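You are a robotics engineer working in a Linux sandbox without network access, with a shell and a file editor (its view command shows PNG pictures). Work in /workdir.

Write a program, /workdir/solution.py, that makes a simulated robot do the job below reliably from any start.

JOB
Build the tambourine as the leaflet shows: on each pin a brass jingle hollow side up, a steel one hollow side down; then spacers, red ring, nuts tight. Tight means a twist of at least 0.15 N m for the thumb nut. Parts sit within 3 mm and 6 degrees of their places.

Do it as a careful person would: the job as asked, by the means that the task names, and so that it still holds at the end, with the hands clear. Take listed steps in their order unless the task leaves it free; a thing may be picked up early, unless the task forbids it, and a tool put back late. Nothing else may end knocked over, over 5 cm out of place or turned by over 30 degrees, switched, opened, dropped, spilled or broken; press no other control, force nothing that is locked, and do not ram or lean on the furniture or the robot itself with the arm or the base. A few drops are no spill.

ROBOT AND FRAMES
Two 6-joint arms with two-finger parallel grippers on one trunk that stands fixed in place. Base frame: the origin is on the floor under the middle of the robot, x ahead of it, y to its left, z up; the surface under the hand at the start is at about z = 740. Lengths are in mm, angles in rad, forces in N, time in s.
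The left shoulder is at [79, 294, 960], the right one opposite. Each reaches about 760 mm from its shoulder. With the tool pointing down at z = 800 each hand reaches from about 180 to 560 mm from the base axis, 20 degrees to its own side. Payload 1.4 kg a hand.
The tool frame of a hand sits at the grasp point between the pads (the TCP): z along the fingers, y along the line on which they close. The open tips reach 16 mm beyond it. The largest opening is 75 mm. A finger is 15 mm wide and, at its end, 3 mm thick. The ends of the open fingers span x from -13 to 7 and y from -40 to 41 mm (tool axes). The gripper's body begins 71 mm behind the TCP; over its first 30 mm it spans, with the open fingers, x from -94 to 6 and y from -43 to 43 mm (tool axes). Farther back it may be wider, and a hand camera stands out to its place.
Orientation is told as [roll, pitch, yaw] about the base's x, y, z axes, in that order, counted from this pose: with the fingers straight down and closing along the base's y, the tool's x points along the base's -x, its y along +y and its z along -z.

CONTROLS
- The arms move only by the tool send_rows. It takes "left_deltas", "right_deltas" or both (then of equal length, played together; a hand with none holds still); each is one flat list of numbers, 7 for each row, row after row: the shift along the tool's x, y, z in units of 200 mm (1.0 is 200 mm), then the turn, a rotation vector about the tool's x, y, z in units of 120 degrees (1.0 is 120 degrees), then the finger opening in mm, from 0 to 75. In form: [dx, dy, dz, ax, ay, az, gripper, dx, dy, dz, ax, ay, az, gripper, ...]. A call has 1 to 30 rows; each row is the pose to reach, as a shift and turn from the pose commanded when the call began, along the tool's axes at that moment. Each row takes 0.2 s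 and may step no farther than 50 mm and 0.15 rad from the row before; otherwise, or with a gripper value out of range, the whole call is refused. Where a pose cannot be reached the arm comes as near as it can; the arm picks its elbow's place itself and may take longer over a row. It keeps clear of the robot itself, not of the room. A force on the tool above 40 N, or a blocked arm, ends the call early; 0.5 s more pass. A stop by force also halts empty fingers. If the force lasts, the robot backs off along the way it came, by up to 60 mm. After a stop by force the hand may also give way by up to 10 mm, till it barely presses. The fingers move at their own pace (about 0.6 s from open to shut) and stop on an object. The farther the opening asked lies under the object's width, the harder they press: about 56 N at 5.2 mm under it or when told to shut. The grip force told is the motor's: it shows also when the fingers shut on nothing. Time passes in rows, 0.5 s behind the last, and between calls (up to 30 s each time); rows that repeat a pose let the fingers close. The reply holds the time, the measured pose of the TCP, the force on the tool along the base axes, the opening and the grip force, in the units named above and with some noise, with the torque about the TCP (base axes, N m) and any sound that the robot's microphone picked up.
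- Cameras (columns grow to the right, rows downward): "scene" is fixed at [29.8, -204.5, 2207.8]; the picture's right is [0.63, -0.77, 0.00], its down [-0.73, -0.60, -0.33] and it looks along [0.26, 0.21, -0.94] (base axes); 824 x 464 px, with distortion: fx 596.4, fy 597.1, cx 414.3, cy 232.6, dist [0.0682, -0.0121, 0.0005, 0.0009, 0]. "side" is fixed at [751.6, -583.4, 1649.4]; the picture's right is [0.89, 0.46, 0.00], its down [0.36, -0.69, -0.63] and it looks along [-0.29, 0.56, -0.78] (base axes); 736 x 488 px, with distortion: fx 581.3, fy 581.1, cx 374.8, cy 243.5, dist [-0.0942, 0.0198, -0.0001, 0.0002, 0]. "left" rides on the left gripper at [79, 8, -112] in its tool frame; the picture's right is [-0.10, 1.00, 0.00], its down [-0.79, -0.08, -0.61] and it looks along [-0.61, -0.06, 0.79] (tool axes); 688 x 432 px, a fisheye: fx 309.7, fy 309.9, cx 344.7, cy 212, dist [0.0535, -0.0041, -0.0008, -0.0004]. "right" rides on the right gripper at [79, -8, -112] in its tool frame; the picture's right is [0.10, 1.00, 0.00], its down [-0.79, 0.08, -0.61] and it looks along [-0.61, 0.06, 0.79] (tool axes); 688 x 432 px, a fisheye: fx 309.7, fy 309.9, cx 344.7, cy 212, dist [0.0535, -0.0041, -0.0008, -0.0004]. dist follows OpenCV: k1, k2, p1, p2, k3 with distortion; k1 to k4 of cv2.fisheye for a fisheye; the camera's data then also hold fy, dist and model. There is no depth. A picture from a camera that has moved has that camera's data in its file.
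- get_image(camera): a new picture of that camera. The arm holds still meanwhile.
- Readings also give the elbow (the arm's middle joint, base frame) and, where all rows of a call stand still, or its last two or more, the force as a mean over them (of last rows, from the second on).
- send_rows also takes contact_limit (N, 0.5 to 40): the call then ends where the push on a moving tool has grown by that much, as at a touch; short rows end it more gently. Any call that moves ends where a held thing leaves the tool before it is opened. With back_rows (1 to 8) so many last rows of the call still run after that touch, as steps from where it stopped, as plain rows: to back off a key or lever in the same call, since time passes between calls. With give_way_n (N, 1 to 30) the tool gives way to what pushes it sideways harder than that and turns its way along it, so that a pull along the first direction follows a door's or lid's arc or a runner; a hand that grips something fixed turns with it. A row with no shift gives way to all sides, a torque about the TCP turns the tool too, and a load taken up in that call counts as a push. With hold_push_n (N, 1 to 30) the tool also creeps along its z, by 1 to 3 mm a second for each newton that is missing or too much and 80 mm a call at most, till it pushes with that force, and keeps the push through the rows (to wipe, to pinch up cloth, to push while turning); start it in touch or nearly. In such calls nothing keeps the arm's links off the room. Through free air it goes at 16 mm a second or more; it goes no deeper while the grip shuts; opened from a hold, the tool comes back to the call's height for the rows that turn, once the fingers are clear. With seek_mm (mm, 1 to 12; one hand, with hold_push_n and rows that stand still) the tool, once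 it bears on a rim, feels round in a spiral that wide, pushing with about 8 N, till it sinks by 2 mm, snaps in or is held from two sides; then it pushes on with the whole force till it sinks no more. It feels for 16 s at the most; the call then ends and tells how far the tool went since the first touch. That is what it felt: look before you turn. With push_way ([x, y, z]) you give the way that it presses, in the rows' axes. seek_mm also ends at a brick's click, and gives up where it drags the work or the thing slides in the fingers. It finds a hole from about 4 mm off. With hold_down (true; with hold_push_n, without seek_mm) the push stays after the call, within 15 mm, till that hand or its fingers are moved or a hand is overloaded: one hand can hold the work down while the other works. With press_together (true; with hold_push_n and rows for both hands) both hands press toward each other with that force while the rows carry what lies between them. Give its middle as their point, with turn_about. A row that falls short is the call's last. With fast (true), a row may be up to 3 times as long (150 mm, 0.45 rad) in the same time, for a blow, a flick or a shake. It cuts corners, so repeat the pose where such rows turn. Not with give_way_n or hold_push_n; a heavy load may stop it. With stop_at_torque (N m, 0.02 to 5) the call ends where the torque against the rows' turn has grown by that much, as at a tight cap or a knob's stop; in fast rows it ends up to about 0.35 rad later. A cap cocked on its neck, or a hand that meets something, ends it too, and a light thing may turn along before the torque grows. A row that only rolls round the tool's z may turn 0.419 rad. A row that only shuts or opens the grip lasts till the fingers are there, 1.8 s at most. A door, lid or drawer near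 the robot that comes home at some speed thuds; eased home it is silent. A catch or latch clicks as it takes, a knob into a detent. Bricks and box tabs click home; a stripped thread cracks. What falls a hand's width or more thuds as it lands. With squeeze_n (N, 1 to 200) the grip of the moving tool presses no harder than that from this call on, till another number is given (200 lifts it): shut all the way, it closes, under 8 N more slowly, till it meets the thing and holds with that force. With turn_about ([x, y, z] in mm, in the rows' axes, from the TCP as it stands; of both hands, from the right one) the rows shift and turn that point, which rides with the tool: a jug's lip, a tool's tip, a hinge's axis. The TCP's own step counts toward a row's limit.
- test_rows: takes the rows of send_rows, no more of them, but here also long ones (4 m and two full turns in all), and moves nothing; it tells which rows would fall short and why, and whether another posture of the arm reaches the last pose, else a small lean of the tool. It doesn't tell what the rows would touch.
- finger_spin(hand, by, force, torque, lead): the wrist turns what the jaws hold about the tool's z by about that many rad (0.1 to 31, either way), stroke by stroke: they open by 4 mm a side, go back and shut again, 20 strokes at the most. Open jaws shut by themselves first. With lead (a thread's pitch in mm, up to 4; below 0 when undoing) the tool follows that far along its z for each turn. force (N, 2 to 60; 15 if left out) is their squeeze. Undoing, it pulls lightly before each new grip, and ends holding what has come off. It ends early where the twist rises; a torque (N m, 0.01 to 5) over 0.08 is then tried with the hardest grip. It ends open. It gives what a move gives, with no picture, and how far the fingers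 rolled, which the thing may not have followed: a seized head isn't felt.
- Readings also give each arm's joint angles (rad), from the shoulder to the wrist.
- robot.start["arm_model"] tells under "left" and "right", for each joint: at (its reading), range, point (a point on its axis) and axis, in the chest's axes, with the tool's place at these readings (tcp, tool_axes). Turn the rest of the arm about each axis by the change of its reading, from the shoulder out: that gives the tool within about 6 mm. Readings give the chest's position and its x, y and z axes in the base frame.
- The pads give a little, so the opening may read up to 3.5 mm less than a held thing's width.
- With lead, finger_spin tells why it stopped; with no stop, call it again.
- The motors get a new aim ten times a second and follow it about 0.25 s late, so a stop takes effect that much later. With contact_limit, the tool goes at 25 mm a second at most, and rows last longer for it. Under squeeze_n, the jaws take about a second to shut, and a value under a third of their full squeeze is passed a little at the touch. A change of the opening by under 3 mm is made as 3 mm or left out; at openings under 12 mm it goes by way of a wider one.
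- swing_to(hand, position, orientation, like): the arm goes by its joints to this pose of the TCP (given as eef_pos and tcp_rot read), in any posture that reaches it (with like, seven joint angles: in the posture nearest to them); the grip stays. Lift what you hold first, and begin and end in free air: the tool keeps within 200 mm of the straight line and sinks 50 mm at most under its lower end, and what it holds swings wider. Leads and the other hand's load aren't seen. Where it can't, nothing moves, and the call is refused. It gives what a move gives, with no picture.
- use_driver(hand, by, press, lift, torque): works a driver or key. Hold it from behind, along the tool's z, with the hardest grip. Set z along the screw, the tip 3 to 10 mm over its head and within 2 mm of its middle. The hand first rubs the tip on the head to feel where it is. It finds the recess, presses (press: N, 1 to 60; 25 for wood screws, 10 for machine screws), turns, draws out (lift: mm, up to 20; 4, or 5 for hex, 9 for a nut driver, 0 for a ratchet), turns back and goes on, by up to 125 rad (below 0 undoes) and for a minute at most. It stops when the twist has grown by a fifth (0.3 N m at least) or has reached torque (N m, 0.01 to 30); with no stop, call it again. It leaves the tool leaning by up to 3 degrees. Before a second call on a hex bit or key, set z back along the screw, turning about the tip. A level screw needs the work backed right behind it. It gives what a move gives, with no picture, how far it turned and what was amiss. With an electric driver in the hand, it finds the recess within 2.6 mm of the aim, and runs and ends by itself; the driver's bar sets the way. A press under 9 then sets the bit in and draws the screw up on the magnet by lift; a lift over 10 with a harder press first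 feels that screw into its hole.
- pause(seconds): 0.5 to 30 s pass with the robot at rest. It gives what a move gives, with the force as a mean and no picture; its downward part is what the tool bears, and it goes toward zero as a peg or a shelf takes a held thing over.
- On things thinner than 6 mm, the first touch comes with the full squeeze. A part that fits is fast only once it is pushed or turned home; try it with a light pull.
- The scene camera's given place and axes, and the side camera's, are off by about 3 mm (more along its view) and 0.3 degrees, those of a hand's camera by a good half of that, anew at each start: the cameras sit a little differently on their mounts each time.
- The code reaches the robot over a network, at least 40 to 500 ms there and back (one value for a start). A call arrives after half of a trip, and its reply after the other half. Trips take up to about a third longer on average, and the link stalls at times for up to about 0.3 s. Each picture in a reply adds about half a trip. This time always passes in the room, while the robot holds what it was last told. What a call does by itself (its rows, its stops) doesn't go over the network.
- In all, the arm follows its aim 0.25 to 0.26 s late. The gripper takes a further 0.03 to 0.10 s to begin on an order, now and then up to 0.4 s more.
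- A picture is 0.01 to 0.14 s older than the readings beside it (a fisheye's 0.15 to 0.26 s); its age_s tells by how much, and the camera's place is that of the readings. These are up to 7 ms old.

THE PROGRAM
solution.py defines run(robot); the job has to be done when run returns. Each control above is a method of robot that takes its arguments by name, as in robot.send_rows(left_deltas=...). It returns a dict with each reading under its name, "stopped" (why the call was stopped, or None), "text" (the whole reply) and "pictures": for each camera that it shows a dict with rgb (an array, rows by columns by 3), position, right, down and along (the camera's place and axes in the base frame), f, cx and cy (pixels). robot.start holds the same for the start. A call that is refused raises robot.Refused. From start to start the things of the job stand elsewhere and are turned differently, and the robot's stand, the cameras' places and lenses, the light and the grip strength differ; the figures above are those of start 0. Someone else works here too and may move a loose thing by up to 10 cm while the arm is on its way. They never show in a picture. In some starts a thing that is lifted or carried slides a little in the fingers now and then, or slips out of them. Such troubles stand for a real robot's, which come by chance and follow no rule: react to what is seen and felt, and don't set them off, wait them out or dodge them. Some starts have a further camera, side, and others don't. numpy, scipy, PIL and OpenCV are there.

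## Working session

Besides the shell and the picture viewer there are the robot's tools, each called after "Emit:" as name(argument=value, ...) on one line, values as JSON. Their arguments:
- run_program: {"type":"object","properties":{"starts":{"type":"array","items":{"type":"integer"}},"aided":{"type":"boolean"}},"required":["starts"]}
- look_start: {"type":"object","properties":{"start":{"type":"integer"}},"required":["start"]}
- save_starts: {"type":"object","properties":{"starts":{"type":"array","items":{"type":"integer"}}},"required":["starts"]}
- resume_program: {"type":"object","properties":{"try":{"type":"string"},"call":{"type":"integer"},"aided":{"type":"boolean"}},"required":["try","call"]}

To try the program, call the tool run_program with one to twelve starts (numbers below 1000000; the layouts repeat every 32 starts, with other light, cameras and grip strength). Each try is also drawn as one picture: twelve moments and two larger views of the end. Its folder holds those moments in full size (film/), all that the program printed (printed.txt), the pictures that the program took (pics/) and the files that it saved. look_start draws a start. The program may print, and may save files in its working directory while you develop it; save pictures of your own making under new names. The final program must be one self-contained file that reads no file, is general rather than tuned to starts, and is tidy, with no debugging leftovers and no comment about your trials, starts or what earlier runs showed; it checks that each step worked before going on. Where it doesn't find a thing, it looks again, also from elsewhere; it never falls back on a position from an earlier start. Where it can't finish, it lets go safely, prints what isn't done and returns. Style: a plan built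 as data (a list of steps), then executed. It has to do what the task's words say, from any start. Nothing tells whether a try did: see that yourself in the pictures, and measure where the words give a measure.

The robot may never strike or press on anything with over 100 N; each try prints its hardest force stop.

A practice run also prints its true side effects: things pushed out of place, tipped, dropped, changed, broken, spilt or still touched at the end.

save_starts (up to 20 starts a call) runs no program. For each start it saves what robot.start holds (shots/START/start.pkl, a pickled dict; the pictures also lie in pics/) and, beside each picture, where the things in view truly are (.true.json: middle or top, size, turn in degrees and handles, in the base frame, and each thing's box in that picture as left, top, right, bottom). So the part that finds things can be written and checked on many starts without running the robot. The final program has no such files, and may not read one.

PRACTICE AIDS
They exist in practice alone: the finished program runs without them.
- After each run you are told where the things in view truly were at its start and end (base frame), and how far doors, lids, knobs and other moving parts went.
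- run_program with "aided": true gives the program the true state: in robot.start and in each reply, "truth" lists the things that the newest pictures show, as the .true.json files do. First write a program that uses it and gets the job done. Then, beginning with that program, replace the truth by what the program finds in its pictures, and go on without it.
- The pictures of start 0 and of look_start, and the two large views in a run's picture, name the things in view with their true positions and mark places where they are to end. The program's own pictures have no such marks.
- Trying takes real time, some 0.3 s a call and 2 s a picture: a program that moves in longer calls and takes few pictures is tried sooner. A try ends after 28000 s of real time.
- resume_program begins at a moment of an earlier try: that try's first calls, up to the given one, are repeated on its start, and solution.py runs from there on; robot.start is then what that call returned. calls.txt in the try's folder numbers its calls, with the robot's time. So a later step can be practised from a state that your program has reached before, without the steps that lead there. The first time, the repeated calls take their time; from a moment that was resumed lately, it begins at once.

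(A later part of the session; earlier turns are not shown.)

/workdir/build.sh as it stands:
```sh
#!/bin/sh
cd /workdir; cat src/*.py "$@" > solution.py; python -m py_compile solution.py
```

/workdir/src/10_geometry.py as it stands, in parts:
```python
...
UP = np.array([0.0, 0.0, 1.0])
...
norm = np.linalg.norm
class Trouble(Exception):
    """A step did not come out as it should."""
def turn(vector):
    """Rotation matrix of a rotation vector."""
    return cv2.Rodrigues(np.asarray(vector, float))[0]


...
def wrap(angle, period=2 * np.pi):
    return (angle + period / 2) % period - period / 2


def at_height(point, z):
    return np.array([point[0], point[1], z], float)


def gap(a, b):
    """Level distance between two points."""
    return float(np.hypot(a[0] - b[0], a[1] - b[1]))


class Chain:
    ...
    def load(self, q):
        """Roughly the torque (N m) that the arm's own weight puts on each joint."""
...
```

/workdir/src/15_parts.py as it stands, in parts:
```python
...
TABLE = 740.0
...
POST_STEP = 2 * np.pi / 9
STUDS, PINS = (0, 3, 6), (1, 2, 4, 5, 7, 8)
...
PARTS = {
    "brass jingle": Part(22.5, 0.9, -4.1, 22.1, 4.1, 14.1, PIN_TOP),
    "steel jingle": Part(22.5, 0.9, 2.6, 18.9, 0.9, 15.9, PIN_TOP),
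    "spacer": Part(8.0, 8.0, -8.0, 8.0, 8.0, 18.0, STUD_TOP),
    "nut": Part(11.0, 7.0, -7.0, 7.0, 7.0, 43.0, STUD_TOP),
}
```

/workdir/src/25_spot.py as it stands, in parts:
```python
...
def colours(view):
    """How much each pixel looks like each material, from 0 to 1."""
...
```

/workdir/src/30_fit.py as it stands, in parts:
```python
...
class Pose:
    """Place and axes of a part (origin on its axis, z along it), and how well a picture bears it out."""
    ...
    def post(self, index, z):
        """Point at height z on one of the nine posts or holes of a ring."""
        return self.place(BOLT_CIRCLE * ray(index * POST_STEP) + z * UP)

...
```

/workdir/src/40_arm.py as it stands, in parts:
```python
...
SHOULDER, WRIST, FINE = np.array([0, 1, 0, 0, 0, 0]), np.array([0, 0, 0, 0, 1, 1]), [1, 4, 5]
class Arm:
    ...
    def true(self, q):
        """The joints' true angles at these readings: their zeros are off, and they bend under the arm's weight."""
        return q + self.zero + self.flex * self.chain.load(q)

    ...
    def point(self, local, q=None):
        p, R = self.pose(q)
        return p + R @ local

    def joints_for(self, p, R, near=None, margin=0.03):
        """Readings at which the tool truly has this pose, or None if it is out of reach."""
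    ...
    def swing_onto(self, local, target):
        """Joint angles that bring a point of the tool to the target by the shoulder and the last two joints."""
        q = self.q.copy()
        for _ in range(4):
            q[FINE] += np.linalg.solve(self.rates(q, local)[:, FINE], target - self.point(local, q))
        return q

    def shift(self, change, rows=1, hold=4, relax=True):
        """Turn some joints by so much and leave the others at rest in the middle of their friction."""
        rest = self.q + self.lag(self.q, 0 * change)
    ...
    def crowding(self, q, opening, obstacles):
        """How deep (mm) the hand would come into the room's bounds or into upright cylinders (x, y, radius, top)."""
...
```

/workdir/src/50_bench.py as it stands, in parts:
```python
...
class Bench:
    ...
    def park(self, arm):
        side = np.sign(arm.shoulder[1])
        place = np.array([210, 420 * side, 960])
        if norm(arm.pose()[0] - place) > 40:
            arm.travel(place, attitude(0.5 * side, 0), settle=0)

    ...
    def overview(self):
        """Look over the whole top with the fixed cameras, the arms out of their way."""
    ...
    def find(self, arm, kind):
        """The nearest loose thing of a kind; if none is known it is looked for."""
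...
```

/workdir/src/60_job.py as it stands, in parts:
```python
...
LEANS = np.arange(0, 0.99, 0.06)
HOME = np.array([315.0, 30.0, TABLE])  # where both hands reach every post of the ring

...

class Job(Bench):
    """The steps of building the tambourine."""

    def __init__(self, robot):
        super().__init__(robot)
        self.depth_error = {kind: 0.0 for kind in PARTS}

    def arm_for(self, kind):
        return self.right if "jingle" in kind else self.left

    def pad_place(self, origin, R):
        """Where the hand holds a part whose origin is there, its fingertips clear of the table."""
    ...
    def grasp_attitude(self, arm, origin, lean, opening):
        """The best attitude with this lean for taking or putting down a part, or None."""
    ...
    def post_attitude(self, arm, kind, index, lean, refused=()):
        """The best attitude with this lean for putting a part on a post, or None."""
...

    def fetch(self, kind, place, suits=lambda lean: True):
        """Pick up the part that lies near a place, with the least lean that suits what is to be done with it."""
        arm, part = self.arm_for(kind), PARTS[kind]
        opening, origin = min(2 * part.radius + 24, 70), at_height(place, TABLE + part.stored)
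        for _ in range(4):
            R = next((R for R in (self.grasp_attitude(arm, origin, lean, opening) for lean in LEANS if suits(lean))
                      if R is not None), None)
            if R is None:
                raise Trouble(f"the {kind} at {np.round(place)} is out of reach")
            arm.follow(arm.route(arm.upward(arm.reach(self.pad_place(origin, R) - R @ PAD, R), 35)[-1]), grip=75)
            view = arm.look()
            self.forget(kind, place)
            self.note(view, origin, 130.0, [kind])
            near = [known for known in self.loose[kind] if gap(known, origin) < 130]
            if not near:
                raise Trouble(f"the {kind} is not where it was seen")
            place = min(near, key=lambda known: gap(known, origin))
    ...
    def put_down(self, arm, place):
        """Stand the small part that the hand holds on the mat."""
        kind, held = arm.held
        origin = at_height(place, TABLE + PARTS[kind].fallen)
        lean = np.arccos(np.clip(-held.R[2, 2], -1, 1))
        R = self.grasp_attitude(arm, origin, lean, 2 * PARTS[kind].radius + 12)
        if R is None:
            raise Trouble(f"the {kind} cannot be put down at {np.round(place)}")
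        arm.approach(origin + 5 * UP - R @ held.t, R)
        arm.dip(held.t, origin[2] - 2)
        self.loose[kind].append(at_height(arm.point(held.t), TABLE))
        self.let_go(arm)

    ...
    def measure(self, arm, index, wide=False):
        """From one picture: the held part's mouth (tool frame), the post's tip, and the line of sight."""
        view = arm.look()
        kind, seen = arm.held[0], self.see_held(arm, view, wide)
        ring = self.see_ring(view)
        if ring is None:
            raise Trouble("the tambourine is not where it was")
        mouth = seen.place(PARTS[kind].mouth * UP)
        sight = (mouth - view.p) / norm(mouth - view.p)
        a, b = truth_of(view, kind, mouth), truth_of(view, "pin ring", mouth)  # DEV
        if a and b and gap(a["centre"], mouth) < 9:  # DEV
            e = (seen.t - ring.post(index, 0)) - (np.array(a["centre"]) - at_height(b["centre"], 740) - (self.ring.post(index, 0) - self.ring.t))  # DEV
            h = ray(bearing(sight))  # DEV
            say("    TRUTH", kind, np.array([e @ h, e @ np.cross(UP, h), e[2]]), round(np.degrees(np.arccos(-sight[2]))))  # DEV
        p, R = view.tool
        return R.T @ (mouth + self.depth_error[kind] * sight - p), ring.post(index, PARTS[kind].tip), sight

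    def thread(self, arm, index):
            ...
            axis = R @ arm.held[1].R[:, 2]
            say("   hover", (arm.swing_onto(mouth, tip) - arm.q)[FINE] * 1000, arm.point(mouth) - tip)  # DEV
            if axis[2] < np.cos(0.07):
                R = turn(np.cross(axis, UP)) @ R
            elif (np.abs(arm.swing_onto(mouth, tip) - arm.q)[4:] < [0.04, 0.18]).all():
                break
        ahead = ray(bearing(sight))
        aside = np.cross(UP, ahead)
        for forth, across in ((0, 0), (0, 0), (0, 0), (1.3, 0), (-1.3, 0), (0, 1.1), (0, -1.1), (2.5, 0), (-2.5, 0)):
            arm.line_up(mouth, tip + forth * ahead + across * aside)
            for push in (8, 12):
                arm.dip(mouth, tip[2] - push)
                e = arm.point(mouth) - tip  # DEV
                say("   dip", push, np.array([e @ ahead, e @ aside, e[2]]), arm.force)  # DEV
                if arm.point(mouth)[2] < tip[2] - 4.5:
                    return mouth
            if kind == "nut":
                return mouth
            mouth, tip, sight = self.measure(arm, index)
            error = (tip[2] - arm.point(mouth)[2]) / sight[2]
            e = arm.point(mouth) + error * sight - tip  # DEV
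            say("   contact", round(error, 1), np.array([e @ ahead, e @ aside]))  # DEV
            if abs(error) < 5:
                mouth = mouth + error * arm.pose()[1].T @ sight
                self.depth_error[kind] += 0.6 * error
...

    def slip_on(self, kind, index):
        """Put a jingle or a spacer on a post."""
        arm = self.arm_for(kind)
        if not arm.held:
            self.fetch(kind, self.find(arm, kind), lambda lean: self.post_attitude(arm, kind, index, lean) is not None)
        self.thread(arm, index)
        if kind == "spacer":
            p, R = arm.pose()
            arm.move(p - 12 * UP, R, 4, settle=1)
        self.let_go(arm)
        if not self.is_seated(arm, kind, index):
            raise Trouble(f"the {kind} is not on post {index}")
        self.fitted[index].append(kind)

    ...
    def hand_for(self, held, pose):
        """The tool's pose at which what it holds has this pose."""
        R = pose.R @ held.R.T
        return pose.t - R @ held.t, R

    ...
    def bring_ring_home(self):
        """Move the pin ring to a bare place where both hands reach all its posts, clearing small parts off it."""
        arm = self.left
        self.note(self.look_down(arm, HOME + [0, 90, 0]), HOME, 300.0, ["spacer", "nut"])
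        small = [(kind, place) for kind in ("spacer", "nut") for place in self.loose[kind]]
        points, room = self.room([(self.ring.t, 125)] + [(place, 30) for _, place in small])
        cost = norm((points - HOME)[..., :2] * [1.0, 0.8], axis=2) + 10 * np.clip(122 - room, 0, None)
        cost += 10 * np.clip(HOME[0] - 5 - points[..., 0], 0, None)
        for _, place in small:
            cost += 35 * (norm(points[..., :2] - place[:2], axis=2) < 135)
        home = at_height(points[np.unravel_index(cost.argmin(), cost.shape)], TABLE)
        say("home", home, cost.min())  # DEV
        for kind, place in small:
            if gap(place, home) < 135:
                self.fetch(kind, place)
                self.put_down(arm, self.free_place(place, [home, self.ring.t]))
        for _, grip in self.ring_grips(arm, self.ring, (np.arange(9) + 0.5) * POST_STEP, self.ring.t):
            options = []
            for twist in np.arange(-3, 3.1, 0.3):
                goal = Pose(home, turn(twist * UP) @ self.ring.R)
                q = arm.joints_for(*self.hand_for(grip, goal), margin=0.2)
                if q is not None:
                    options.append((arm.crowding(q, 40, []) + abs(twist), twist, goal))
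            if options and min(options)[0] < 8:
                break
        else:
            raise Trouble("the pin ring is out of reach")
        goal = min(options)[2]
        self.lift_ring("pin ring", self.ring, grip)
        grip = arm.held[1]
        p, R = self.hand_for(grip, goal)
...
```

```bash
cd /workdir && cat runs/015_start0/log.txt | cut -c1-150 | sed -n 60,190p
```

```text
180       nudge [-2.7  5.6] [ 1.  -0.6 -0.5  4.7  0.3  2.1]
182       nudge [  0. -18.] [  0.9   1.   -0.2  -0.7  -0.2 -23.1]
184       nudge [1.9 9.4] [ 0.2 -0.6 -0.1  0.3  4.8 12. ]
186    dip 8 [0.1 0.6 0.2] [-1.9 -2.   6.4]
188    dip 12 [ 0.7  0.5 -0.2] [-0.7 -2.4  9. ]
188     held 1.0 65 [ 2.5  1.  12.7] [-0.5 -3. ]
188     ring 0.74 105 4 [-0.9  1.2 -2.3] [-0.2  0.2  0.6]
188    contact 1.0 [1.2 0.6]
192       nudge [  8.1 -13.7] [ -0.7  -1.4   0.8   0.5   9.  -10.9]
194       nudge [ -2.  -10.3] [  0.8  -0.7   0.6  -5.2  -3.  -12. ]
195       nudge [ 1.6 25. ] [ 0.6  1.9 -0.7  1.4 -0.3 23.9]
197       nudge [ 3.1 -0. ] [ 0.6 -0.4  0.  -0.8  5.1 -0.1]
199    dip 8 [0.2 0.5 0.3] [ 0.7 -2.4  7.5]
200    dip 12 [ 0.5  0.4 -0. ] [ 0.2 -2.5 10. ]
200     held 1.0 65 [ 2.4  1.1 13. ] [-0.  -3.1]
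200     ring 0.76 109 5 [-0.6 -0.5 -2.5] [-0.3  0.3 -0.3]
200    contact 0.3 [0. 0.]
204       nudge [3.6 0. ] [-0.5  0.9 -0.7  2.   5.9 -0. ]
206       nudge [-3.  -4.8] [ -0.4  -0.2   0.3   0.3  -1.9 -14.9]
208       nudge [-1.9  7.2] [-0.1  0.8 -1.   1.6 -1.8  2.9]
210    dip 8 [ 0.4 -0.1  0.3] [ 0.2 -2.2  6.1]
211    dip 12 [ 0.8 -0.2 -0. ] [ 0.5 -2.6  8.7]
211     held 1.0 65 [ 2.3  1.1 13.2] [ 1.2 -3.4]
211     ring 0.8 114 5 [-0.  -0.1 -2.6] [-0.3  0.3  0.1]
211    contact -0.1 [ 1.  -0.3]
215       nudge [ 2.4 22.5] [-0.1  1.1 -0.9  2.4  0.3 24.1]
217       nudge [ 2.2 -8.4] [ -0.1  -0.3   0.2   1.3  -0.  -11.9]
218       nudge [ 2.3 -0. ] [ 0.6  0.1 -0.1 -0.1  3.2  2. ]
220       nudge [ 0.  -5.1] [ -0.4  -0.4   0.4   0.5  -0.3 -10.9]
222    dip 8 [ 1.7 -0.3  0.1] [ 0.6 -2.6  6.2]
223    dip 12 [ 2.1 -0.5 -0.2] [ 0.6 -2.6  9.3]
223     held 1.0 65 [ 2.3  1.  13.4] [ 2.3 -3.2]
223     ring 0.84 119 5 [-0.3  0.  -2.9] [-0.3  0.2 -0.1]
223    contact 0.3 [ 2.2 -0.7]
227       nudge [23.2  5.9] [-0.   0.4  0.4 -1.9 20.1  0. ]
229       nudge [ 2.8 13.1] [ 0.3 -0.3 -0.6 -0.4  0.8 13.9]
231       nudge [2.3 4.8] [ 0.5  0.2 -0.4  1.6  1.8  5.9]
232       nudge [ 1.8 -7.3] [ 0.2 -0.5  0.8 -1.1 -0.2 -6.8]
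234    dip 8 [-0.3  0.5  0. ] [ 0.2 -2.7  5.8]
236    dip 12 [ 0.2  0.4 -0.2] [ 0.5 -1.8  8.9]
236     held 1.0 65 [ 2.2  1.  13.5] [ 2.2 -1.5]
236     ring 0.81 117 4 [ 0.1 -0.3 -3. ] [-0.3  0.3  0.3]
236    contact -0.7 [0.2 0. ]
239       nudge [ 4.8 19.1] [ 0.3  0.9 -0.2 -0.6  5.1 24.9]
241    dip 8 [1.6 0.9 0.5] [ 0.8 -1.4  7. ]
243    dip 12 [2.2 0.9 0.3] [ 1.3 -2.2  8.4]
243     held 0.97 63 [ 2.1  1.  13.6] [3.7 0.7]
243     ring 0.85 120 4 [-0.2  0.2 -2.8] [-0.3  0.3  0. ]
243    contact -0.2 [2.1 0.9]
246       nudge [ 15.7 -34.3] [  0.3   0.4   0.3   0.   16.  -32. ]
248       nudge [ 0.  -4.5] [ -0.4   0.4  -0.2   0.6  -0.9 -10. ]
250    dip 8 [ 0.8 -1.1  0.2] [ 0.8 -1.9  6.9]
251    dip 12 [ 1.2 -0.8 -0.1] [ 1.1 -2.9  9.2]
251     held 0.97 63 [ 2.1  0.9 13.7] [ 3.8 -1. ]
251     ring 0.82 118 4 [-0.2 -0.4 -2.9] [-0.4  0.4  0.1]
251    contact -0.3 [ 1.3 -1.4]
255       nudge [-7.3 25.6] [ 1.3  1.2 -0.9  1.2 -5.2 30. ]
257       nudge [ 0. -6.] [  0.6  -0.3   0.4  -0.5   0.1 -10.9]
259       nudge [2.  4.6] [ 0.  -0.1 -0.2 -0.1  3.   9. ]
260    dip 8 [2.6 0.  0.3] [ 0.  -2.3  6. ]
262    dip 12 [2.8 0.  0.1] [ 1.1 -3.2  8.4]
262     held 1.0 67 [ 1.8  0.6 14.1] [5.5 1.4]
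262     ring 0.83 118 5 [ 0.6  0.1 -2.7] [-0.3  0.3 -0. ]
262    contact -0.7 [3.3 0.1]
266       nudge [35.   7.6] [ 0.9  0.4  0.5  0.2 36.6 14.1]
268       nudge [  0.  -10.7] [  0.1  -0.2   0.2  -0.6  -0.1 -11.1]
269    dip 8 [-1.9  0.7 -7.6] [0.6 0.  1. ]
275   seated brass jingle 5 0.71 84 [-1.   0.6 -0.8] [0.9 0.2] ([231.0, 5.0, 755.0], 0, [752.0, 757.0])
275 STEP slip_on ('brass jingle', 7) 0
283   fetch brass jingle [ 349. -181.] lean 0.0 0.98 116 [-1.  -0.7 -0.3] [ 9.1 -0.6  0.8]
287   approach right [-1.5  3.8  2.4 -2.6 -0.3 -2.1] [-0.8 -0.8 -1.6]
289   closed 43.2 [-0.1  0.5 11.4]
301   approach right [ 3.7 -0.2 -1.3  1.8  2.   3.9] [-0.8  0.7  0.4]
301     held 1.0 71 [-0.1  0.4 11.6] [-0.3 -4.5]
301     ring 0.88 99 2 [ 1.7 -2.6 -0.8] [-0.3  0.   0.1]
301    hover [ 66.4  22.1 -13.4] [ 4.  10.7 23.1]
303       nudge [ 22.1 -13.4] [ -2.5  -0.2  -0.1   0.   21.2 -16. ]
305       nudge [-4.3  0. ] [ 0.2  0.3 -0.1 -0.2 -7.1 -1. ]
306       nudge [3.2 5.8] [ 0.6 -0.1  0.   0.  -0.2 10. ]
308       nudge [ 4.6 -0. ] [ 0.3  0.1 -0.2 -0.2  4.9 -0. ]
310    dip 8 [ 0.1  1.1 -6.9] [ 0.1 -0.9  0.5]
316   seated brass jingle 7 0.98 116 [-1.3 -0.2  1.6] [0.1 1.2] ([332.0, -46.0, 755.0], 0, [752.0, 757.0])
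316 STEP slip_on ('brass jingle', 4) 0
325   fetch brass jingle [ 349. -103.] lean 0.72 0.9 106 [-5.2 -0.9  0. ] [ 6.3 -0.8  1.1]
329   approach right [-1.1  0.3  5.8 -3.1 -2.4  0.4] [-1.6 -1.  -1. ]
332   closed 0.0 [-0.4 -0.1 13.2]
336 TROUBLE the fingers missed the brass jingle
336 STEP slip_on ('brass jingle', 4) 1
338   fetch brass jingle [360. -95.] lean 0.72 0.79 93 [-5.3  0.1 -0.3] [ 5.2 -1.4  0.8]
342   approach right [-3.  -3.8  1.1  3.3 -2.2 -3.2] [ 0.1 -1.   0.6]
344   closed 42.8 [ 1.7  0.8 13.5]
355   approach right [ 1.2 -4.8 -0.2 -1.9  7.3  5.8] [1.  0.2 1.3]
355     held 0.94 62 [ 1.7  0.4 13.6] [-2.2 -5.1]
355     ring 0.9 84 5 [-0.2  1.9 -1.5] [-0.1  0.2 -1. ]
355    hover [ 68.4 -13.2 -81.7] [ 6.9  4.3 24.8]
356       nudge [-13.2 -81.7] [  0.6  -0.9  -0.2   0.3 -17.4 -86. ]
358       nudge [5.6 0. ] [ 0.1  1.1 -0.   1.4  3.6 -0.1]
360       nudge [ 2.6 -0. ] [ 0.3  0.1 -0.3 -0.3  3.9  1.9]
362    dip 8 [ 0.9 -0.   0.4] [-0.2 -1.3  4.4]
364    dip 12 [1.5 0.1 0.1] [-0.4 -3.8  8.1]
364     held 1.0 66 [ 1.6  0.8 13.9] [ 0.5 -4.5]
364     ring 0.93 91 4 [-1.3  1.4 -2.2] [-0.1  0.2  0.1]
364    contact 2.0 [1.9 1.1]
368       nudge [ 14.1 -18.6] [  0.3   0.4  -0.3  -0.4  15.7 -26. ]
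369       nudge [-1.2 11.5] [-0.5 -0.6  0.7 -2.8 -5.  11.9]
371       nudge [ 2.1 10.2] [-0.2  0.8 -1.   2.5  0.3  7.1]
373       nudge [ 1.6 -0. ] [ 0.6  0.2 -0.4 -0.5 -0.2 -0.1]
375    dip 8 [1.  0.4 0.2] [ 0.3 -2.6  5.8]
376    dip 12 [ 1.4  0.2 -0. ] [-0.3 -2.4  7.8]
376     held 0.98 64 [ 1.3  0.7 14.3] [ 0.6 -5. ]
376     ring 0.93 91 4 [-0.1 -0.5 -2.3] [-0.1  0.3 -0.2]
376    contact 0.4 [1.7 0.1]
380       nudge [ 9.6 -0. ] [ 0.4 -0.1  3.3 -1.7  6.6  0.1]
382       nudge [  4.6 -14.7] [ -0.3   0.3   0.2   2.    3.2 -21. ]
384       nudge [ 1.3 -5.9] [ 0.3 -0.5 -0.4  0.9  3.8 -5. ]
385       nudge [-1.6 -0. ] [ 0.3  0.1 -0.1 -0.1 -0.1 -0. ]
387    dip 8 [ 0.3 -0.3  0.1] [-0.4 -2.4  5.1]
388    dip 12 [ 0.7 -0.3 -0.2] [ 0.3 -1.9  6.9]
388     held 0.98 65 [ 1.1  0.8 14.6] [ 0.7 -5.9]
388     ring 0.93 91 4 [ 0.1  0.1 -2.4] [-0.1  0.2  0.1]
388    contact -0.0 [ 0.9 -0.3]
392       nudge [-1.4  5.5] [-0.3  0.2  0.2  0.1 -2.5  3.1]
394    dip 8 [ 1.8 -1.2  0.3] [ 0.2 -0.6  4.3]
395    dip 12 [ 2.3 -0.7  0.2] [-0.5 -2.5  7.7]
395     held 1.0 66 [ 0.9  0.9 14.9] [ 2.  -5.4]
395     ring 0.92 90 4 [-0.4 -0.1 -2.4] [-0.1  0.3 -0.1]
395    contact -0.1 [ 2.2 -0.8]
399       nudge [20.1 11.9] [-0.2  0.   0.1  0.  17.1 12. ]
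401       nudge [ 2.5 -0. ] [ 0.2 -0.3  0.1  0.2 -0.1  0. ]
403       nudge [ 3. -0.] [ 0.9 -0.4 -0.2  0.1  2.3  0. ]
404       nudge [ 2.8 -0. ] [ 0.1  0.1 -0.2 -0.2 -0.  -0. ]
```

```bash
cd /workdir && cat dev/lib.py && python - <<'E'
import json,glob,numpy as np
t=json.load(open('shots/0/pics/000_scene.true.json'))
t=t if isinstance(t,list) else t.get('things',t)
for x in t[:30]:
    if 'jingle' not in x['name']: print(x)
E
ls shots/0/pics
```

```text
import glob,pickle,sys,json
_g=globals()
for f in sorted(glob.glob('/workdir/src/*.py')): exec(compile(open(f).read(),f,'exec'),_g)
np.set_printoptions(precision=2,suppress=True,linewidth=200)
def loadpic(path):
    d=json.load(open(path.replace('.png','.json'))); d['rgb']=cv2.imread(path)[...,::-1].copy(); return d
def nominal_mount(side):
    y=1 if side=='left' else -1
    al=np.array([-0.6095,-0.0592*y,0.7906]); ri=np.array([-0.0975*y,0.9952,0]); al/=norm(al); ri-=al*(ri@al); ri/=norm(ri)
    return np.array([79.3,8.*y,-112]),np.array([ri,np.cross(al,ri),al]).T
def gam(im): return (255*(np.clip(im,0,255)/255.)**0.7).astype(np.uint8)
def overlay(v,outline,test,f,sc=2,box=None,reach=2):
    pts,al,ou,w=outline((v.p-f.t)@f.R); px,n,found,seen=find_edges(v,f.place(pts),al@f.R.T,ou@f.R.T,reach,test); u=v.pixels(f.place(pts))
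    im=cv2.resize(gam(v.image[...,::-1]),None,fx=sc,fy=sc,interpolation=cv2.INTER_CUBIC); im=np.ascontiguousarray(im)
    for a,b,nn,g,s,ww in zip(u,px,n,found,seen,w):
        if not (g or s): continue
        q=tuple(np.round((a+.5)*sc-.5).astype(int).tolist()); m=(b-a)@nn
        cv2.circle(im,q,1,((0,255,255) if ww>.5 else (255,255,0)) if g else (0,0,255),-1)
        if g: cv2.line(im,q,tuple(np.round((a+.5)*sc-.5+nn*m*15).astype(int).tolist()),(255,0,255),1)
    return im
def rough_ring(v,near,reach):
    m,fr,P=plan_view(v,np.clip(1-np.abs(v.matness)/0.6,0,1)*2-.4,near,748,120+reach,2.)
    g=radii(120,2.); K=((g>76)&(g<98))*1.; K-=((g>55)&(g<120)&(K==0))*.3
    S=cv2.filter2D(m*fr,-1,K)[60:-60,60:-60]; return P[60:-60,60:-60][np.unravel_index(S.argmax(),S.shape)]
def dot(im,v,P,sc,col=(0,0,255),r=2):
    for u in np.atleast_2d(v.pixels(np.array(P))): cv2.circle(im,tuple(np.round((u+.5)*sc-.5).astype(int).tolist()),r,col,-1)
def handview(path,op):
    side='left' if 'left' in path else 'right'; v=View(loadpic(path)); mp,mR=nominal_mount(side); R=v.R@mR.T; p=v.p-R@mp; v.tool=p,R
    for b in gripper_bodies(op): v.cover(v.free,b@R.T+p,5)
    return v
{'name': 'pin ring', 'centre': [399.0, 110.0, 763.0], 'size': [198.0, 195.0, 47.0], 'yaw': -120.0, 'tilt': 0, 'foot_top_z': [740.0, 787.0], 'box': [374, 207, 451, 281]}
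{'name': 'top ring', 'centre': [689.0, 389.0, 745.0], 'size': [196.0, 198.0, 10.0], 'yaw': -73.0, 'tilt': 0, 'foot_top_z': [740.0, 750.0], 'box': [365, 76, 436, 138]}
{'name': 'spacer', 'centre': [245.0, 353.0, 748.0], 'size': [16.0, 16.0, 16.0], 'yaw': -161.0, 'tilt': 0, 'foot_top_z': [740.0, 756.0], 'box': [299, 226, 306, 234]}
{'name': 'spacer', 'centre': [564.0, 167.0, 748.0], 'size': [16.0, 16.0, 16.0], 'yaw': -102.0, 'tilt': 0, 'foot_top_z': [740.0, 756.0], 'box': [432, 181, 438, 189]}
000_left.json
000_left.png
000_left.true.json
000_right.json
000_right.png
000_right.true.json
000_scene.json
000_scene.png
000_scene.true.json
000_side.json
000_side.png
000_side.true.json
```

```bash
cd /workdir && cat > dev/g1.py <<'E'
exec(open('/workdir/dev/lib.py').read())
def say(*a): pass
CLOCK=[0]
rows=[]
for s in range(32):
    t=json.load(open(f'shots/{s}/pics/000_scene.true.json')); t=t if isinstance(t,list) else t.get('things',t)
    J=np.array([x['centre'] for x in t if 'jingle' in x['name']]); names=set(x['name'] for x in t)
    B=[x for x in t if 'jingle' not in x['name'] and x['name'] not in('spacer','pin ring','top ring')]
    red=[x for x in t if x['name']=='top ring'][0]['centre']; pin=[x for x in t if x['name']=='pin ring'][0]['centre']
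    br=np.array([x['centre'] for x in t if 'brass' in x['name']]); st=np.array([x['centre'] for x in t if 'steel' in x['name']])
    d=lambda P:np.sort(np.hypot(P[:,0]-60,P[:,1]+300)).round()
    H=(350,30)
    print(s,len(J),'jingle gap',int(np.hypot(J[:,0]-H[0],J[:,1]-H[1]).min()),'red',red[:2],int(gap(red,H)),'pin',pin[:2],'brass',d(br)[[0,-1]],'steel',d(st)[[0,-1]])
print(names)
E
python dev/g1.py
```

```text
0 12 jingle gap 133 red [689.0, 389.0] 493 pin [399.0, 110.0] brass [284. 407.] steel [439. 550.]
1 12 jingle gap 237 red [519.0, 276.0] 298 pin [561.0, -21.0] brass [358. 452.] steel [513. 603.]
2 12 jingle gap 96 red [581.0, 373.0] 413 pin [494.0, 112.0] brass [287. 443.] steel [431. 568.]
3 12 jingle gap 184 red [557.0, 334.0] 367 pin [638.0, 25.0] brass [332. 441.] steel [488. 589.]
4 12 jingle gap 203 red [572.0, 277.0] 332 pin [522.0, 24.0] brass [279. 381.] steel [434. 530.]
5 12 jingle gap 286 red [578.0, 245.0] 313 pin [586.0, -29.0] brass [329. 449.] steel [485. 594.]
6 12 jingle gap 87 red [576.0, 472.0] 496 pin [512.0, 142.0] brass [292. 436.] steel [441. 570.]
7 12 jingle gap 215 red [669.0, 435.0] 515 pin [514.0, 117.0] brass [354. 439.] steel [509. 593.]
8 12 jingle gap 263 red [616.0, 331.0] 401 pin [431.0, 73.0] brass [373. 484.] steel [528. 632.]
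9 12 jingle gap 174 red [530.0, 453.0] 459 pin [501.0, 57.0] brass [292. 405.] steel [448. 551.]
10 12 jingle gap 64 red [676.0, 505.0] 576 pin [548.0, 149.0] brass [310. 470.] steel [447. 591.]
11 12 jingle gap 222 red [589.0, 294.0] 356 pin [551.0, 22.0] brass [309. 432.] steel [464. 575.]
12 12 jingle gap 290 red [638.0, 369.0] 444 pin [474.0, -20.0] brass [319. 443.] steel [474. 586.]
13 12 jingle gap 60 red [649.0, 597.0] 641 pin [528.0, 131.0] brass [309. 457.] steel [456. 587.]
14 12 jingle gap 113 red [639.0, 376.0] 450 pin [515.0, 80.0] brass [319. 464.] steel [467. 597.]
15 12 jingle gap 217 red [480.0, 291.0] 291 pin [498.0, 22.0] brass [280. 374.] steel [436. 525.]
16 12 jingle gap 115 red [648.0, 389.0] 466 pin [640.0, 138.0] brass [348. 476.] steel [502. 618.]
17 12 jingle gap 149 red [606.0, 399.0] 449 pin [516.0, 136.0] brass [314. 453.] steel [465. 590.]
18 12 jingle gap 166 red [635.0, 337.0] 418 pin [593.0, 92.0] brass [345. 460.] steel [501. 607.]
19 12 jingle gap 146 red [706.0, 409.0] 519 pin [503.0, 117.0] brass [373. 489.] steel [529. 635.]
20 12 jingle gap 108 red [563.0, 361.0] 393 pin [520.0, 101.0] brass [241. 383.] steel [393. 517.]
21 12 jingle gap 288 red [695.0, 356.0] 474 pin [591.0, -17.0] brass [348. 466.] steel [503. 611.]
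22 12 jingle gap 276 red [556.0, 186.0] 258 pin [656.0, -38.0] brass [353. 441.] steel [509. 594.]
23 12 jingle gap 242 red [617.0, 248.0] 344 pin [442.0, -28.0] brass [334. 422.] steel [490. 575.]
24 12 jingle gap 163 red [580.0, 295.0] 350 pin [517.0, 71.0] brass [278. 413.] steel [431. 551.]
25 12 jingle gap 188 red [725.0, 426.0] 545 pin [551.0, 92.0] brass [344. 449.] steel [499. 597.]
26 12 jingle gap 82 red [637.0, 404.0] 471 pin [555.0, 143.0] brass [358. 504.] steel [504. 637.]
27 12 jingle gap 132 red [578.0, 356.0] 397 pin [496.0, 115.0] brass [378. 495.] steel [533. 640.]
28 12 jingle gap 167 red [605.0, 392.0] 442 pin [450.0, 118.0] brass [403. 491.] steel [559. 645.]
29 12 jingle gap 7 red [629.0, 458.0] 510 pin [565.0, 192.0] brass [309. 480.] steel [429. 585.]
30 12 jingle gap 233 red [579.0, 430.0] 460 pin [574.0, 43.0] brass [355. 443.] steel [511. 596.]
31 12 jingle gap 156 red [543.0, 301.0] 332 pin [579.0, 53.0] brass [265. 420.] steel [409. 545.]
{'pin ring', 'spacer', 'steel jingle', 'top ring', 'brass jingle'}
```

```bash
cd /workdir
python - <<'E'
import re
p='src/60_job.py'; s=open(p).read()
s=s.replace('HOME = np.array([315.0, 30.0, TABLE])','HOME = np.array([345.0, 20.0, TABLE])')
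s=s.replace('''    def arm_for(self, kind):
        return self.right if "jingle" in kind else self.left

''','''    def other(self, arm):
        return self.left if arm is self.right else self.right

''')
s=s.replace('''    def fetch(self, kind, place, suits=lambda lean: True):
        """Pick up the part that lies near a place, with the least lean that suits what is to be done with it."""
        arm, part = self.arm_for(kind), PARTS[kind]
        opening, origin = min(2 * part.radius + 24, 70), at_height(place, TABLE + part.stored)
        for _ in range(4):
            R = next((R for R in (self.grasp_attitude(arm, origin, lean, opening) for lean in LEANS if suits(lean))
                      if R is not None), None)
            if R is None:
''','''    def least_lean(self, arm, kind, place, index=None):
        """The most upright attitude for taking a part that also serves for putting it on a post, or None."""
        part = PARTS[kind]
        for lean in LEANS:
            R = self.grasp_attitude(arm, at_height(place, TABLE + part.stored), lean, jaws_for(part))
            if R is not None and (index is None or self.post_attitude(arm, kind, index, lean) is not None):
                return R
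        return None

    def fetch(self, arm, kind, place, index=None):
        """Pick up the part that lies near a place."""
        part = PARTS[kind]
        opening, origin = jaws_for(part), at_height(place, TABLE + part.stored)
        self.park(self.other(arm))
        for _ in range(4):
            R = self.least_lean(arm, kind, origin, index)
            if R is None:
''')
s=s.replace('''class Job(Bench):''','''def jaws_for(part):
    return min(2 * part.radius + 24, 70)


def lean_of(R):
    return np.arccos(np.clip(-R[2, 2], -1, 1))


class Job(Bench):''')
s=s.replace('np.arccos(np.clip(-held.R[2, 2], -1, 1))','lean_of(held.R)')
s=s.replace('''        arm = self.arm_for(kind)
        if not arm.held:
            self.fetch(kind, self.find(arm, kind), lambda lean: self.post_attitude(arm, kind, index, lean) is not None)
''','''        arm = self.right if self.right.held else self.left if self.left.held else self.take_for(kind, index)
''')
s=s.replace('''    def slip_on(self''','''    def take_for(self, kind, index):
        """Pick up a part for a post, with the hand that has to lean less for it."""
        options = []
        for arm in (self.right, self.left) if "jingle" in kind else (self.left,):
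            place = self.find(arm, kind)
            R = self.least_lean(arm, kind, place, index)
            if R is not None:
                options.append((lean_of(R) + 0.15 * len(options), arm.side, arm, place))
        if not options:
            raise Trouble(f"no {kind} is within reach")
        arm, place = min(options)[2:]
        self.fetch(arm, kind, place, index)
        return arm

    def slip_on(self''')
s=s.replace("self.fetch(kind, place)\n","self.fetch(arm, kind, place)\n")
s=s.replace('''        cost += 10 * np.clip(HOME[0] - 5 - points[..., 0], 0, None)
        for _, place in small:
            cost += 35 *''','''        cost += 10 * np.clip(HOME[0] - 5 - points[..., 0], 0, None)
        for _, place in small:
            cost += 12 *''')
s=s.replace('''            for twist in np.arange(-3, 3.1, 0.3):
                goal = Pose(home, turn(twist * UP) @ self.ring.R)
                q = arm.joints_for(*self.hand_for(grip, goal), margin=0.2)
                if q is not None:
                    options.append((arm.crowding(q, 40, []) + abs(twist), twist, goal))''','''            for twist in np.arange(-3, 3.1, 0.15):
                goal = Pose(home, turn(twist * UP) @ self.ring.R)
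                q = arm.joints_for(*self.hand_for(grip, goal), margin=0.2)
                if q is not None:
                    askew = abs(wrap(goal.yaw - 0.2, 3 * POST_STEP))
                    options.append((arm.crowding(q, 40, []) + abs(twist) + 6 * askew, twist, goal))''')
s=s.replace('''        if a and b and gap(a["centre"], mouth) < 9:  # DEV''','''        record(arm=arm.side, kind=kind, index=index, call=CALLS[0], p=view.p, R=view.R, tool=view.tool, opening=arm.opening, seen=seen, ring=ring, fitted=[list(f) for f in self.fitted], a=a, b=b)  # DEV
        if a and b and gap(a["centre"], mouth) < 20:  # DEV''')
s=s.replace('''            e = (seen.t - ring.post(index, 0)) - (np.array(a["centre"]) - at_height(b["centre"], 740) - (self.ring.post(index, 0) - self.ring.t))  # DEV''','''            e = (seen.t - ring.post(index, 0)) - (np.array(a["centre"]) - at_height(b["centre"], 740) - (self.ring.post(index, 0) - self.ring.t))  # DEV''')
s=s.replace('''                if arm.point(mouth)[2] < tip[2] - 4.5:
                    return mouth
''','''                depth = tip[2] - arm.point(mouth)[2]
                if depth > 4.5:
                    return mouth
                if depth < 1.2:
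                    break
''')
s=s.replace('((0, 0), (0, 0), (0, 0), (1.3, 0), (-1.3, 0), (0, 1.1), (0, -1.1), (2.5, 0), (-2.5, 0))','((0, 0), (0, 0), (-1.6, 0), (1.6, 0), (-3.2, 0), (3.2, 0), (0, 1.3), (0, -1.3), (-4.8, 0))')
open(p,'w').write(s)
p='src/40_arm.py'; s=open(p).read()
s=s.replace('''        for _ in range(4):
            change = (self.swing_onto(local, target) - self.q) * WRIST
            change *= np.abs(change) * norm(self.rates(self.q, local), axis=0) > 0.22
            if not change.any():
                break
''','''        for slack in (0.3, 0.45, 0.6, 0.8):
            change = (self.swing_onto(local, target) - self.q) * WRIST
            rates = self.rates(self.q, local)
            miss = rates @ change
            if norm(miss - rates[:, 1] * miss[2] / rates[2, 1]) < slack:
                break
            change *= np.abs(change) * norm(rates, axis=0) > 0.2
''')
open(p,'w').write(s)
E
cat > dev/xc.py <<'E'

import pickle,traceback,copy,os
LOG=open('log.txt','w'); CLOCK=[0]; CALLS=[0]; RECORDS=[]
def say(*a): print(f'{CLOCK[0]:.0f}',*a,file=LOG,flush=True)
np.set_printoptions(precision=1,suppress=True,linewidth=200)
def plain(x): return dict(t=x.t,R=x.R) if isinstance(x,Pose) else x
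def record(**k):
    RECORDS.append({a:plain(b) for a,b in k.items()}); pickle.dump(RECORDS,open('records.pkl','wb'))
def truth_of(v,name,near):
    c=[t for t in (v.truth or []) if t['name']==name]
    return min(c,key=lambda t:gap(t['centre'],near)) if c else None
class Counting:
    def __init__(s,r): s.r=r; s.start=r.start; s.Refused=r.Refused
    def __getattr__(s,n):
        f=getattr(s.r,n)
        def g(*a,**k):
            CALLS[0]+=1
            return f(*a,**k)
        return g
def freeze(x):
    if isinstance(x,Counting): return ('ROBOT',)
    if isinstance(x,(Pose,View,Chain,Arm,Bench)):
        d=dict(x.__dict__)
        if isinstance(x,View):
            d.pop('colours',None); d['image']=d['image'].astype(np.uint8); d['free']=d['free'].astype(np.uint8); d['matness']=d['matness'].astype(np.float16)
        if isinstance(x,Arm):
            def bare(v):
                v=copy.copy(v); v.image=v.free=v.matness=np.zeros(1); return v
            d['sightings']=[(n,bare(v),p) for n,v,p in x.sightings]
        return ('OBJ',type(x).__name__,freeze(d))
    if isinstance(x,dict): return {k:freeze(v) for k,v in x.items()}
    if isinstance(x,list): return [freeze(v) for v in x]
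    if isinstance(x,tuple): return ('TUP',[freeze(v) for v in x])
    return x
def thaw(x,robot):
    if isinstance(x,tuple):
        if x[0]=='ROBOT': return robot
        if x[0]=='TUP': return tuple(thaw(v,robot) for v in x[1])
        o=object.__new__(globals()[x[1]]); o.__dict__.update(thaw(x[2],robot))
        if x[1]=='View':
            for k in('image','free','matness'): setattr(o,k,getattr(o,k).astype(np.float32))
            if o.image.ndim==3: o.colours=colours(o)
        return o
    if isinstance(x,dict): return {k:thaw(v,robot) for k,v in x.items()}
    if isinstance(x,list): return [thaw(v,robot) for v in x]
    return x
def save(J,name):
    pickle.dump((CALLS[0],freeze(J)),open(f'state_{name}.pkl','wb')); say('SAVED',name,'call',CALLS[0])
def load(robot,path):
    CALLS[0],f=pickle.load(open(path,'rb')); return thaw(f,robot)
def attempt(f,*a,n=3):
    for k in range(n):
        say('STEP',f.__name__,a,k,'call',CALLS[0])
        try: return f(*a) or True
        except Trouble as e: say('TROUBLE',e)
E
cat > dev/x5.py <<'E'
def run(robot):
    J=Job(Counting(robot))
    attempt(J.learn_ring); attempt(J.bring_ring_home); attempt(J.learn_arm,'left'); attempt(J.learn_arm,'right')
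    save(J,'home')
    pins=sorted(PINS,key=lambda i:-gap(J.ring.post(i,0),J.right.shoulder))
    for kind in('brass jingle','steel jingle'):
        for i in pins:
            if not attempt(J.slip_on,kind,i,n=2): return
        save(J,kind[:5])
    for i in STUDS:
        if not attempt(J.slip_on,'spacer',i,n=2): return
    save(J,'spacers')
    J.overview()
E
./build.sh dev/xc.py dev/x5.py
```

```text
(no output)
```

Emit:
run_program(starts=[1,29], aided=true)

```text
start 1: the program ran to its end; ended at 541 s after 245 calls; force stops 0; side effects: none; picture: runs/016_start1/film.png
truly, at the start (base frame, mm): pin ring middle [561.0, -21.0, 763.0], turned -10.0 degrees; top ring middle [519.0, 276.0, 745.0], turned 81.0 degrees; brass jingle middle [423.0, -196.0, 761.0], turned -93.0 degrees; steel jingle middle [579.0, -205.0, 761.0], turned -93.0 degrees; brass jingle middle [418.0, -274.0, 761.0], turned -93.0 degrees; steel jingle middle [574.0, -283.0, 761.0], turned -93.0 degrees; brass jingle middle [414.0, -352.0, 761.0], turned -93.0 degrees; steel jingle middle [569.0, -361.0, 761.0], turned -93.0 degrees; brass jingle middle [501.0, -201.0, 761.0], turned -93.0 degrees; steel jingle middle [656.0, -210.0, 761.0], turned -93.0 degrees; brass jingle middle [496.0, -278.0, 761.0], turned -93.0 degrees; steel jingle middle [652.0, -288.0, 761.0], turned -93.0 degrees; brass jingle middle [491.0, -356.0, 761.0], turned -93.0 degrees; steel jingle middle [647.0, -365.0, 761.0], turned -93.0 degrees; spacer middle [284.0, -81.0, 748.0], turned 76.0 degrees; spacer middle [417.0, 76.0, 748.0], turned 139.0 degrees
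truly, at the end (base frame, mm): pin ring middle [339.0, 29.0, 763.0], turned -79.0 degrees; top ring middle [519.0, 276.0, 745.0], turned 81.0 degrees; brass jingle middle [415.0, -14.0, 755.0], turned -13.0 degrees; steel jingle middle [578.0, -204.0, 761.0], turned -94.0 degrees; brass jingle middle [337.0, 116.0, 755.0], turned -135.0 degrees; steel jingle middle [573.0, -282.0, 761.0], turned -94.0 degrees; brass jingle middle [394.0, 97.0, 755.0], turned -142.0 degrees; steel jingle middle [393.0, 97.0, 760.0], turned 143.0 degrees; brass jingle middle [263.0, -16.0, 755.0], turned -24.0 degrees; steel jingle middle [656.0, -209.0, 761.0], turned -94.0 degrees; brass jingle middle [251.0, 42.0, 755.0], turned 3.0 degrees; steel jingle middle [651.0, -287.0, 761.0], turned -94.0 degrees; brass jingle middle [370.0, -53.0, 755.0], turned -139.0 degrees; steel jingle middle [646.0, -365.0, 761.0], turned -94.0 degrees; spacer middle [286.0, 224.0, 748.0], turned 116.0 degrees; spacer middle [404.0, 174.0, 748.0], turned 150.0 degrees

start 29: the program ran to its end; ended at 286 s after 115 calls; force stops 0; side effects: none; picture: runs/016_start29/film.png
truly, at the start (base frame, mm): pin ring middle [565.0, 192.0, 763.0], turned 94.0 degrees; top ring middle [629.0, 458.0, 745.0], turned -101.0 degrees; brass jingle middle [354.0, 24.0, 761.0], turned -104.0 degrees; steel jingle middle [506.0, -14.0, 761.0], turned -104.0 degrees; brass jingle middle [335.0, -51.0, 761.0], turned -104.0 degrees; steel jingle middle [486.0, -90.0, 761.0], turned -104.0 degrees; brass jingle middle [316.0, -127.0, 761.0], turned -104.0 degrees; steel jingle middle [467.0, -165.0, 761.0], turned -104.0 degrees; brass jingle middle [430.0, 5.0, 761.0], turned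 -104.0 degrees; steel jingle middle [581.0, -33.0, 761.0], turned -104.0 degrees; brass jingle middle [411.0, -70.0, 761.0], turned -104.0 degrees; steel jingle middle [562.0, -109.0, 761.0], turned -104.0 degrees; brass jingle middle [391.0, -146.0, 761.0], turned -104.0 degrees; steel jingle middle [543.0, -185.0, 761.0], turned -104.0 degrees; spacer middle [485.0, 616.0, 748.0], turned -124.0 degrees; spacer middle [461.0, 576.0, 748.0], turned -96.0 degrees
truly, at the end (base frame, mm): pin ring middle [362.0, 181.0, 763.0], turned 43.0 degrees; top ring middle [629.0, 458.0, 745.0], turned -101.0 degrees; brass jingle middle [414.0, 253.0, 755.0], turned -140.0 degrees; steel jingle middle [506.0, -14.0, 761.0], turned -104.0 degrees; brass jingle middle [356.0, 269.0, 755.0], turned -93.0 degrees; steel jingle middle [486.0, -90.0, 761.0], turned -104.0 degrees; brass jingle middle [316.0, -126.0, 761.0], turned -110.0 degrees; steel jingle middle [467.0, -165.0, 761.0], turned -104.0 degrees; brass jingle middle [440.0, 142.0, 755.0], turned 15.0 degrees; steel jingle middle [581.0, -33.0, 761.0], turned -104.0 degrees; brass jingle middle [411.0, -70.0, 761.0], turned -104.0 degrees; steel jingle middle [562.0, -109.0, 761.0], turned -104.0 degrees; brass jingle middle [391.0, -146.0, 761.0], turned -104.0 degrees; steel jingle middle [542.0, -184.0, 761.0], turned -104.0 degrees; spacer middle [485.0, 616.0, 748.0], turned -124.0 degrees; spacer middle [461.0, 576.0, 748.0], turned -96.0 degrees
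```

```bash
cd /workdir && cat > dev/sum.sh <<'E'
#!/bin/sh
grep -E "STEP|TROUBLE|TRUTH|dip|contact|fetch|home|SAVED|ADRIFT" runs/$1/log.txt | cut -c1-${2:-130}
E
chmod +x dev/sum.sh; dev/sum.sh 016_start1 | tail -n +8; echo; dev/sum.sh 016_start29 | tail -n +6; ls runs/016_start1
```

```text
161 STEP learn_arm ('left',) 0 call 69
206 STEP learn_arm ('right',) 0 call 84
253 SAVED home call 101
253 STEP slip_on ('brass jingle', 4) 0 call 101
259   fetch brass jingle [ 410. -354.] lean 0.0 1.0 118 [ 1.9  0.3 -1.9] [-1.9 -1.3 -0.8]
273     TRUTH brass jingle [ 0.1 -1.2 -0.5] 32
281    dip 8 [-0.5 -1.6 -6.4] [-3.2 -2.7  0.2]
286 STEP slip_on ('brass jingle', 5) 0 call 117
292   fetch brass jingle [ 415. -277.] lean 0.0 0.97 115 [ 2.5  0.2 -2.1] [-0.5 -2.3 -1. ]
306     TRUTH brass jingle [ 0.8 -0.8  0.9] 32
314    dip 8 [-0.7 -1.6 -8. ] [-2.4 -2.3  0.3]
320 STEP slip_on ('brass jingle', 2) 0 call 133
325   fetch brass jingle [ 422. -199.] lean 0.0 1.0 118 [ 1.4  0.2 -1.6] [ 0.1 -2.5 -0.5]
340     TRUTH brass jingle [0.3 0.3 0.3] 32
344    dip 8 [-0.6  1.8 -7.1] [-1.7 -1.4  0.4]
350 STEP slip_on ('brass jingle', 1) 0 call 148
357   fetch brass jingle [ 487. -359.] lean 0.0 0.95 112 [ 2.7  0.3 -2.8] [-1.1 -2.4 -1.7]
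370     TRUTH brass jingle [-1.2  1.   1.1] 31
375    dip 8 [-1.5 -1.7 -7.4] [-2.2  0.3  0.8]
380 STEP slip_on ('brass jingle', 7) 0 call 162
386   fetch brass jingle [ 493. -281.] lean 0.0 0.97 115 [ 2.6  0.6 -2.7] [-0.8 -2.7 -1.6]
399     TRUTH brass jingle [-0.9 -0.7  2.1] 35
403    dip 8 [-1.9  0.6 -6.6] [-0.6 -1.   0.9]
409 STEP slip_on ('brass jingle', 8) 0 call 176
416   fetch brass jingle [ 499. -203.] lean 0.0 0.93 110 [ 1.7  0.4 -2.7] [ 0.1 -3.  -1.6]
431     TRUTH brass jingle [-1.4 -0.3  2.7] 35
436    dip 8 [0.4 0.2 1.2] [-0.8 -0.5  6.5]
436     TRUTH brass jingle [-0.1 -1.7  2.3] 31
436    contact 2.0 [ 2.5 -0.7]
442    dip 8 [-0.9  0.8 -7.2] [-1.3 -0.5  0.3]
448 SAVED brass call 196
448 STEP slip_on ('steel jingle', 4) 0 call 196
454   fetch steel jingle [ 570. -368.] lean 0.0 0.53 62 [-0.2  1.8 -2.5] [ 1.1 -6.  -4.6]
480     TRUTH steel jingle [-0.4  1.3 -2.5] 35
484     TRUTH steel jingle [ 0.5  1.2 -3.1] 42
486    dip 8 [-0.7 -2.5 -0.6] [-1.8 -2.3  2.9]
486     TRUTH steel jingle [-0.5  1.3 -3. ] 42
486    contact 0.1 [ 0.  -1.8]
492    dip 8 [-0.2 -0.2 -0.5] [-1.4 -2.   3. ]
492     TRUTH steel jingle [ 0.6  2.  -2.8] 41
492    contact -0.9 [-0.7  0.2]
499    dip 8 [-1.6 -0.2  0. ] [-2.1 -2.5  2.7]
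499     TRUTH steel jingle [ 0.3  1.7 -3.1] 41
499    contact -0.8 [-1.5 -0.1]
504    dip 8 [ 1.  -0.1  0.3] [-1.9 -0.9  3.8]
504     TRUTH steel jingle [ 0.9  2.  -4.2] 42
504    contact -0.5 [ 1.2 -0.4]
514    dip 8 [-3.  -0.7 -0.3] [-1.  -1.6  4. ]
514     TRUTH steel jingle [ 1.   1.2 -3.3] 40
514    contact -0.2 [-3.6 -0.6]
521    dip 8 [3.  0.3 0.8] [-2.4 -3.4  2.6]
521     TRUTH steel jingle [ 1.   1.2 -4.4] 43
521    contact -0.3 [4.1 0.1]
526    dip 8 [ 0.4  0.9 -6.6] [-1.3 -1.9  0.5]
532 TROUBLE the steel jingle is not on post 4
532 STEP slip_on ('steel jingle', 4) 1 call 242
541   fetch steel jingle [ 579. -288.] lean 0.0 0.8 94 [ 0.5  2.5 -1.4] [ 6.6 -3.1 -3.5]
541 TROUBLE the right hand cannot reach [ 580. -284.  770.]

156 SAVED home call 59
156 STEP slip_on ('brass jingle', 4) 0 call 59
169   fetch brass jingle [354.  21.] lean 0.0 0.89 105 [-1.5 -0.2  1.5] [-1.3 -3.6  2.6]
182     TRUTH brass jingle [ 1.8 -0.9 -0.9] 32
186     TRUTH brass jingle [ 2.5 -1.2 -1.5] 32
189    dip 8 [-1.1 -0.8 -5.4] [-0.2 -0.8  1. ]
194 STEP slip_on ('brass jingle', 5) 0 call 75
200   fetch brass jingle [335. -55.] lean 0.0 0.96 113 [-1.1  0.3  2.3] [-0.6 -3.8  3.4]
213     TRUTH brass jingle [ 1.7 -0.5  0.4] 34
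217    dip 8 [-1.2 -1.  -5.6] [0.1 0.3 1. ]
223 STEP slip_on ('brass jingle', 2) 0 call 89
228   fetch brass jingle [429.  -0.] lean 0.0 0.81 96 [0.1 0.8 1.6] [-1.1 -4.6  2.7]
246     TRUTH brass jingle [-1.2  0.7  1.3] 31
250    dip 8 [ 0.8  1.2 -4.4] [-1.1 -0.3  1. ]
251    dip 12 [ 0.6  1.4 -8.9] [-1.2 -0.8  0.5]
257 STEP slip_on ('brass jingle', 7) 0 call 105
264   fetch brass jingle [ 313. -130.] lean 0.0 0.86 102 [-0.8 -0.2  0.3] [-3.8 -4.5  1.4]
283 TROUBLE the fingers missed the brass jingle
283 STEP slip_on ('brass jingle', 7) 1 call 113
286   fetch brass jingle [ 316. -134.] lean 0.0 0.93 110 [-2.7  0.3  4.1] [-2.5 -7.5  5.2]
286 TROUBLE the left hand cannot reach [ 314. -134.  779.]
calls.txt
film
film.png
log.txt
pics
printed.txt
records.pkl
solution.py
state_brass.pkl
state_home.pkl
```

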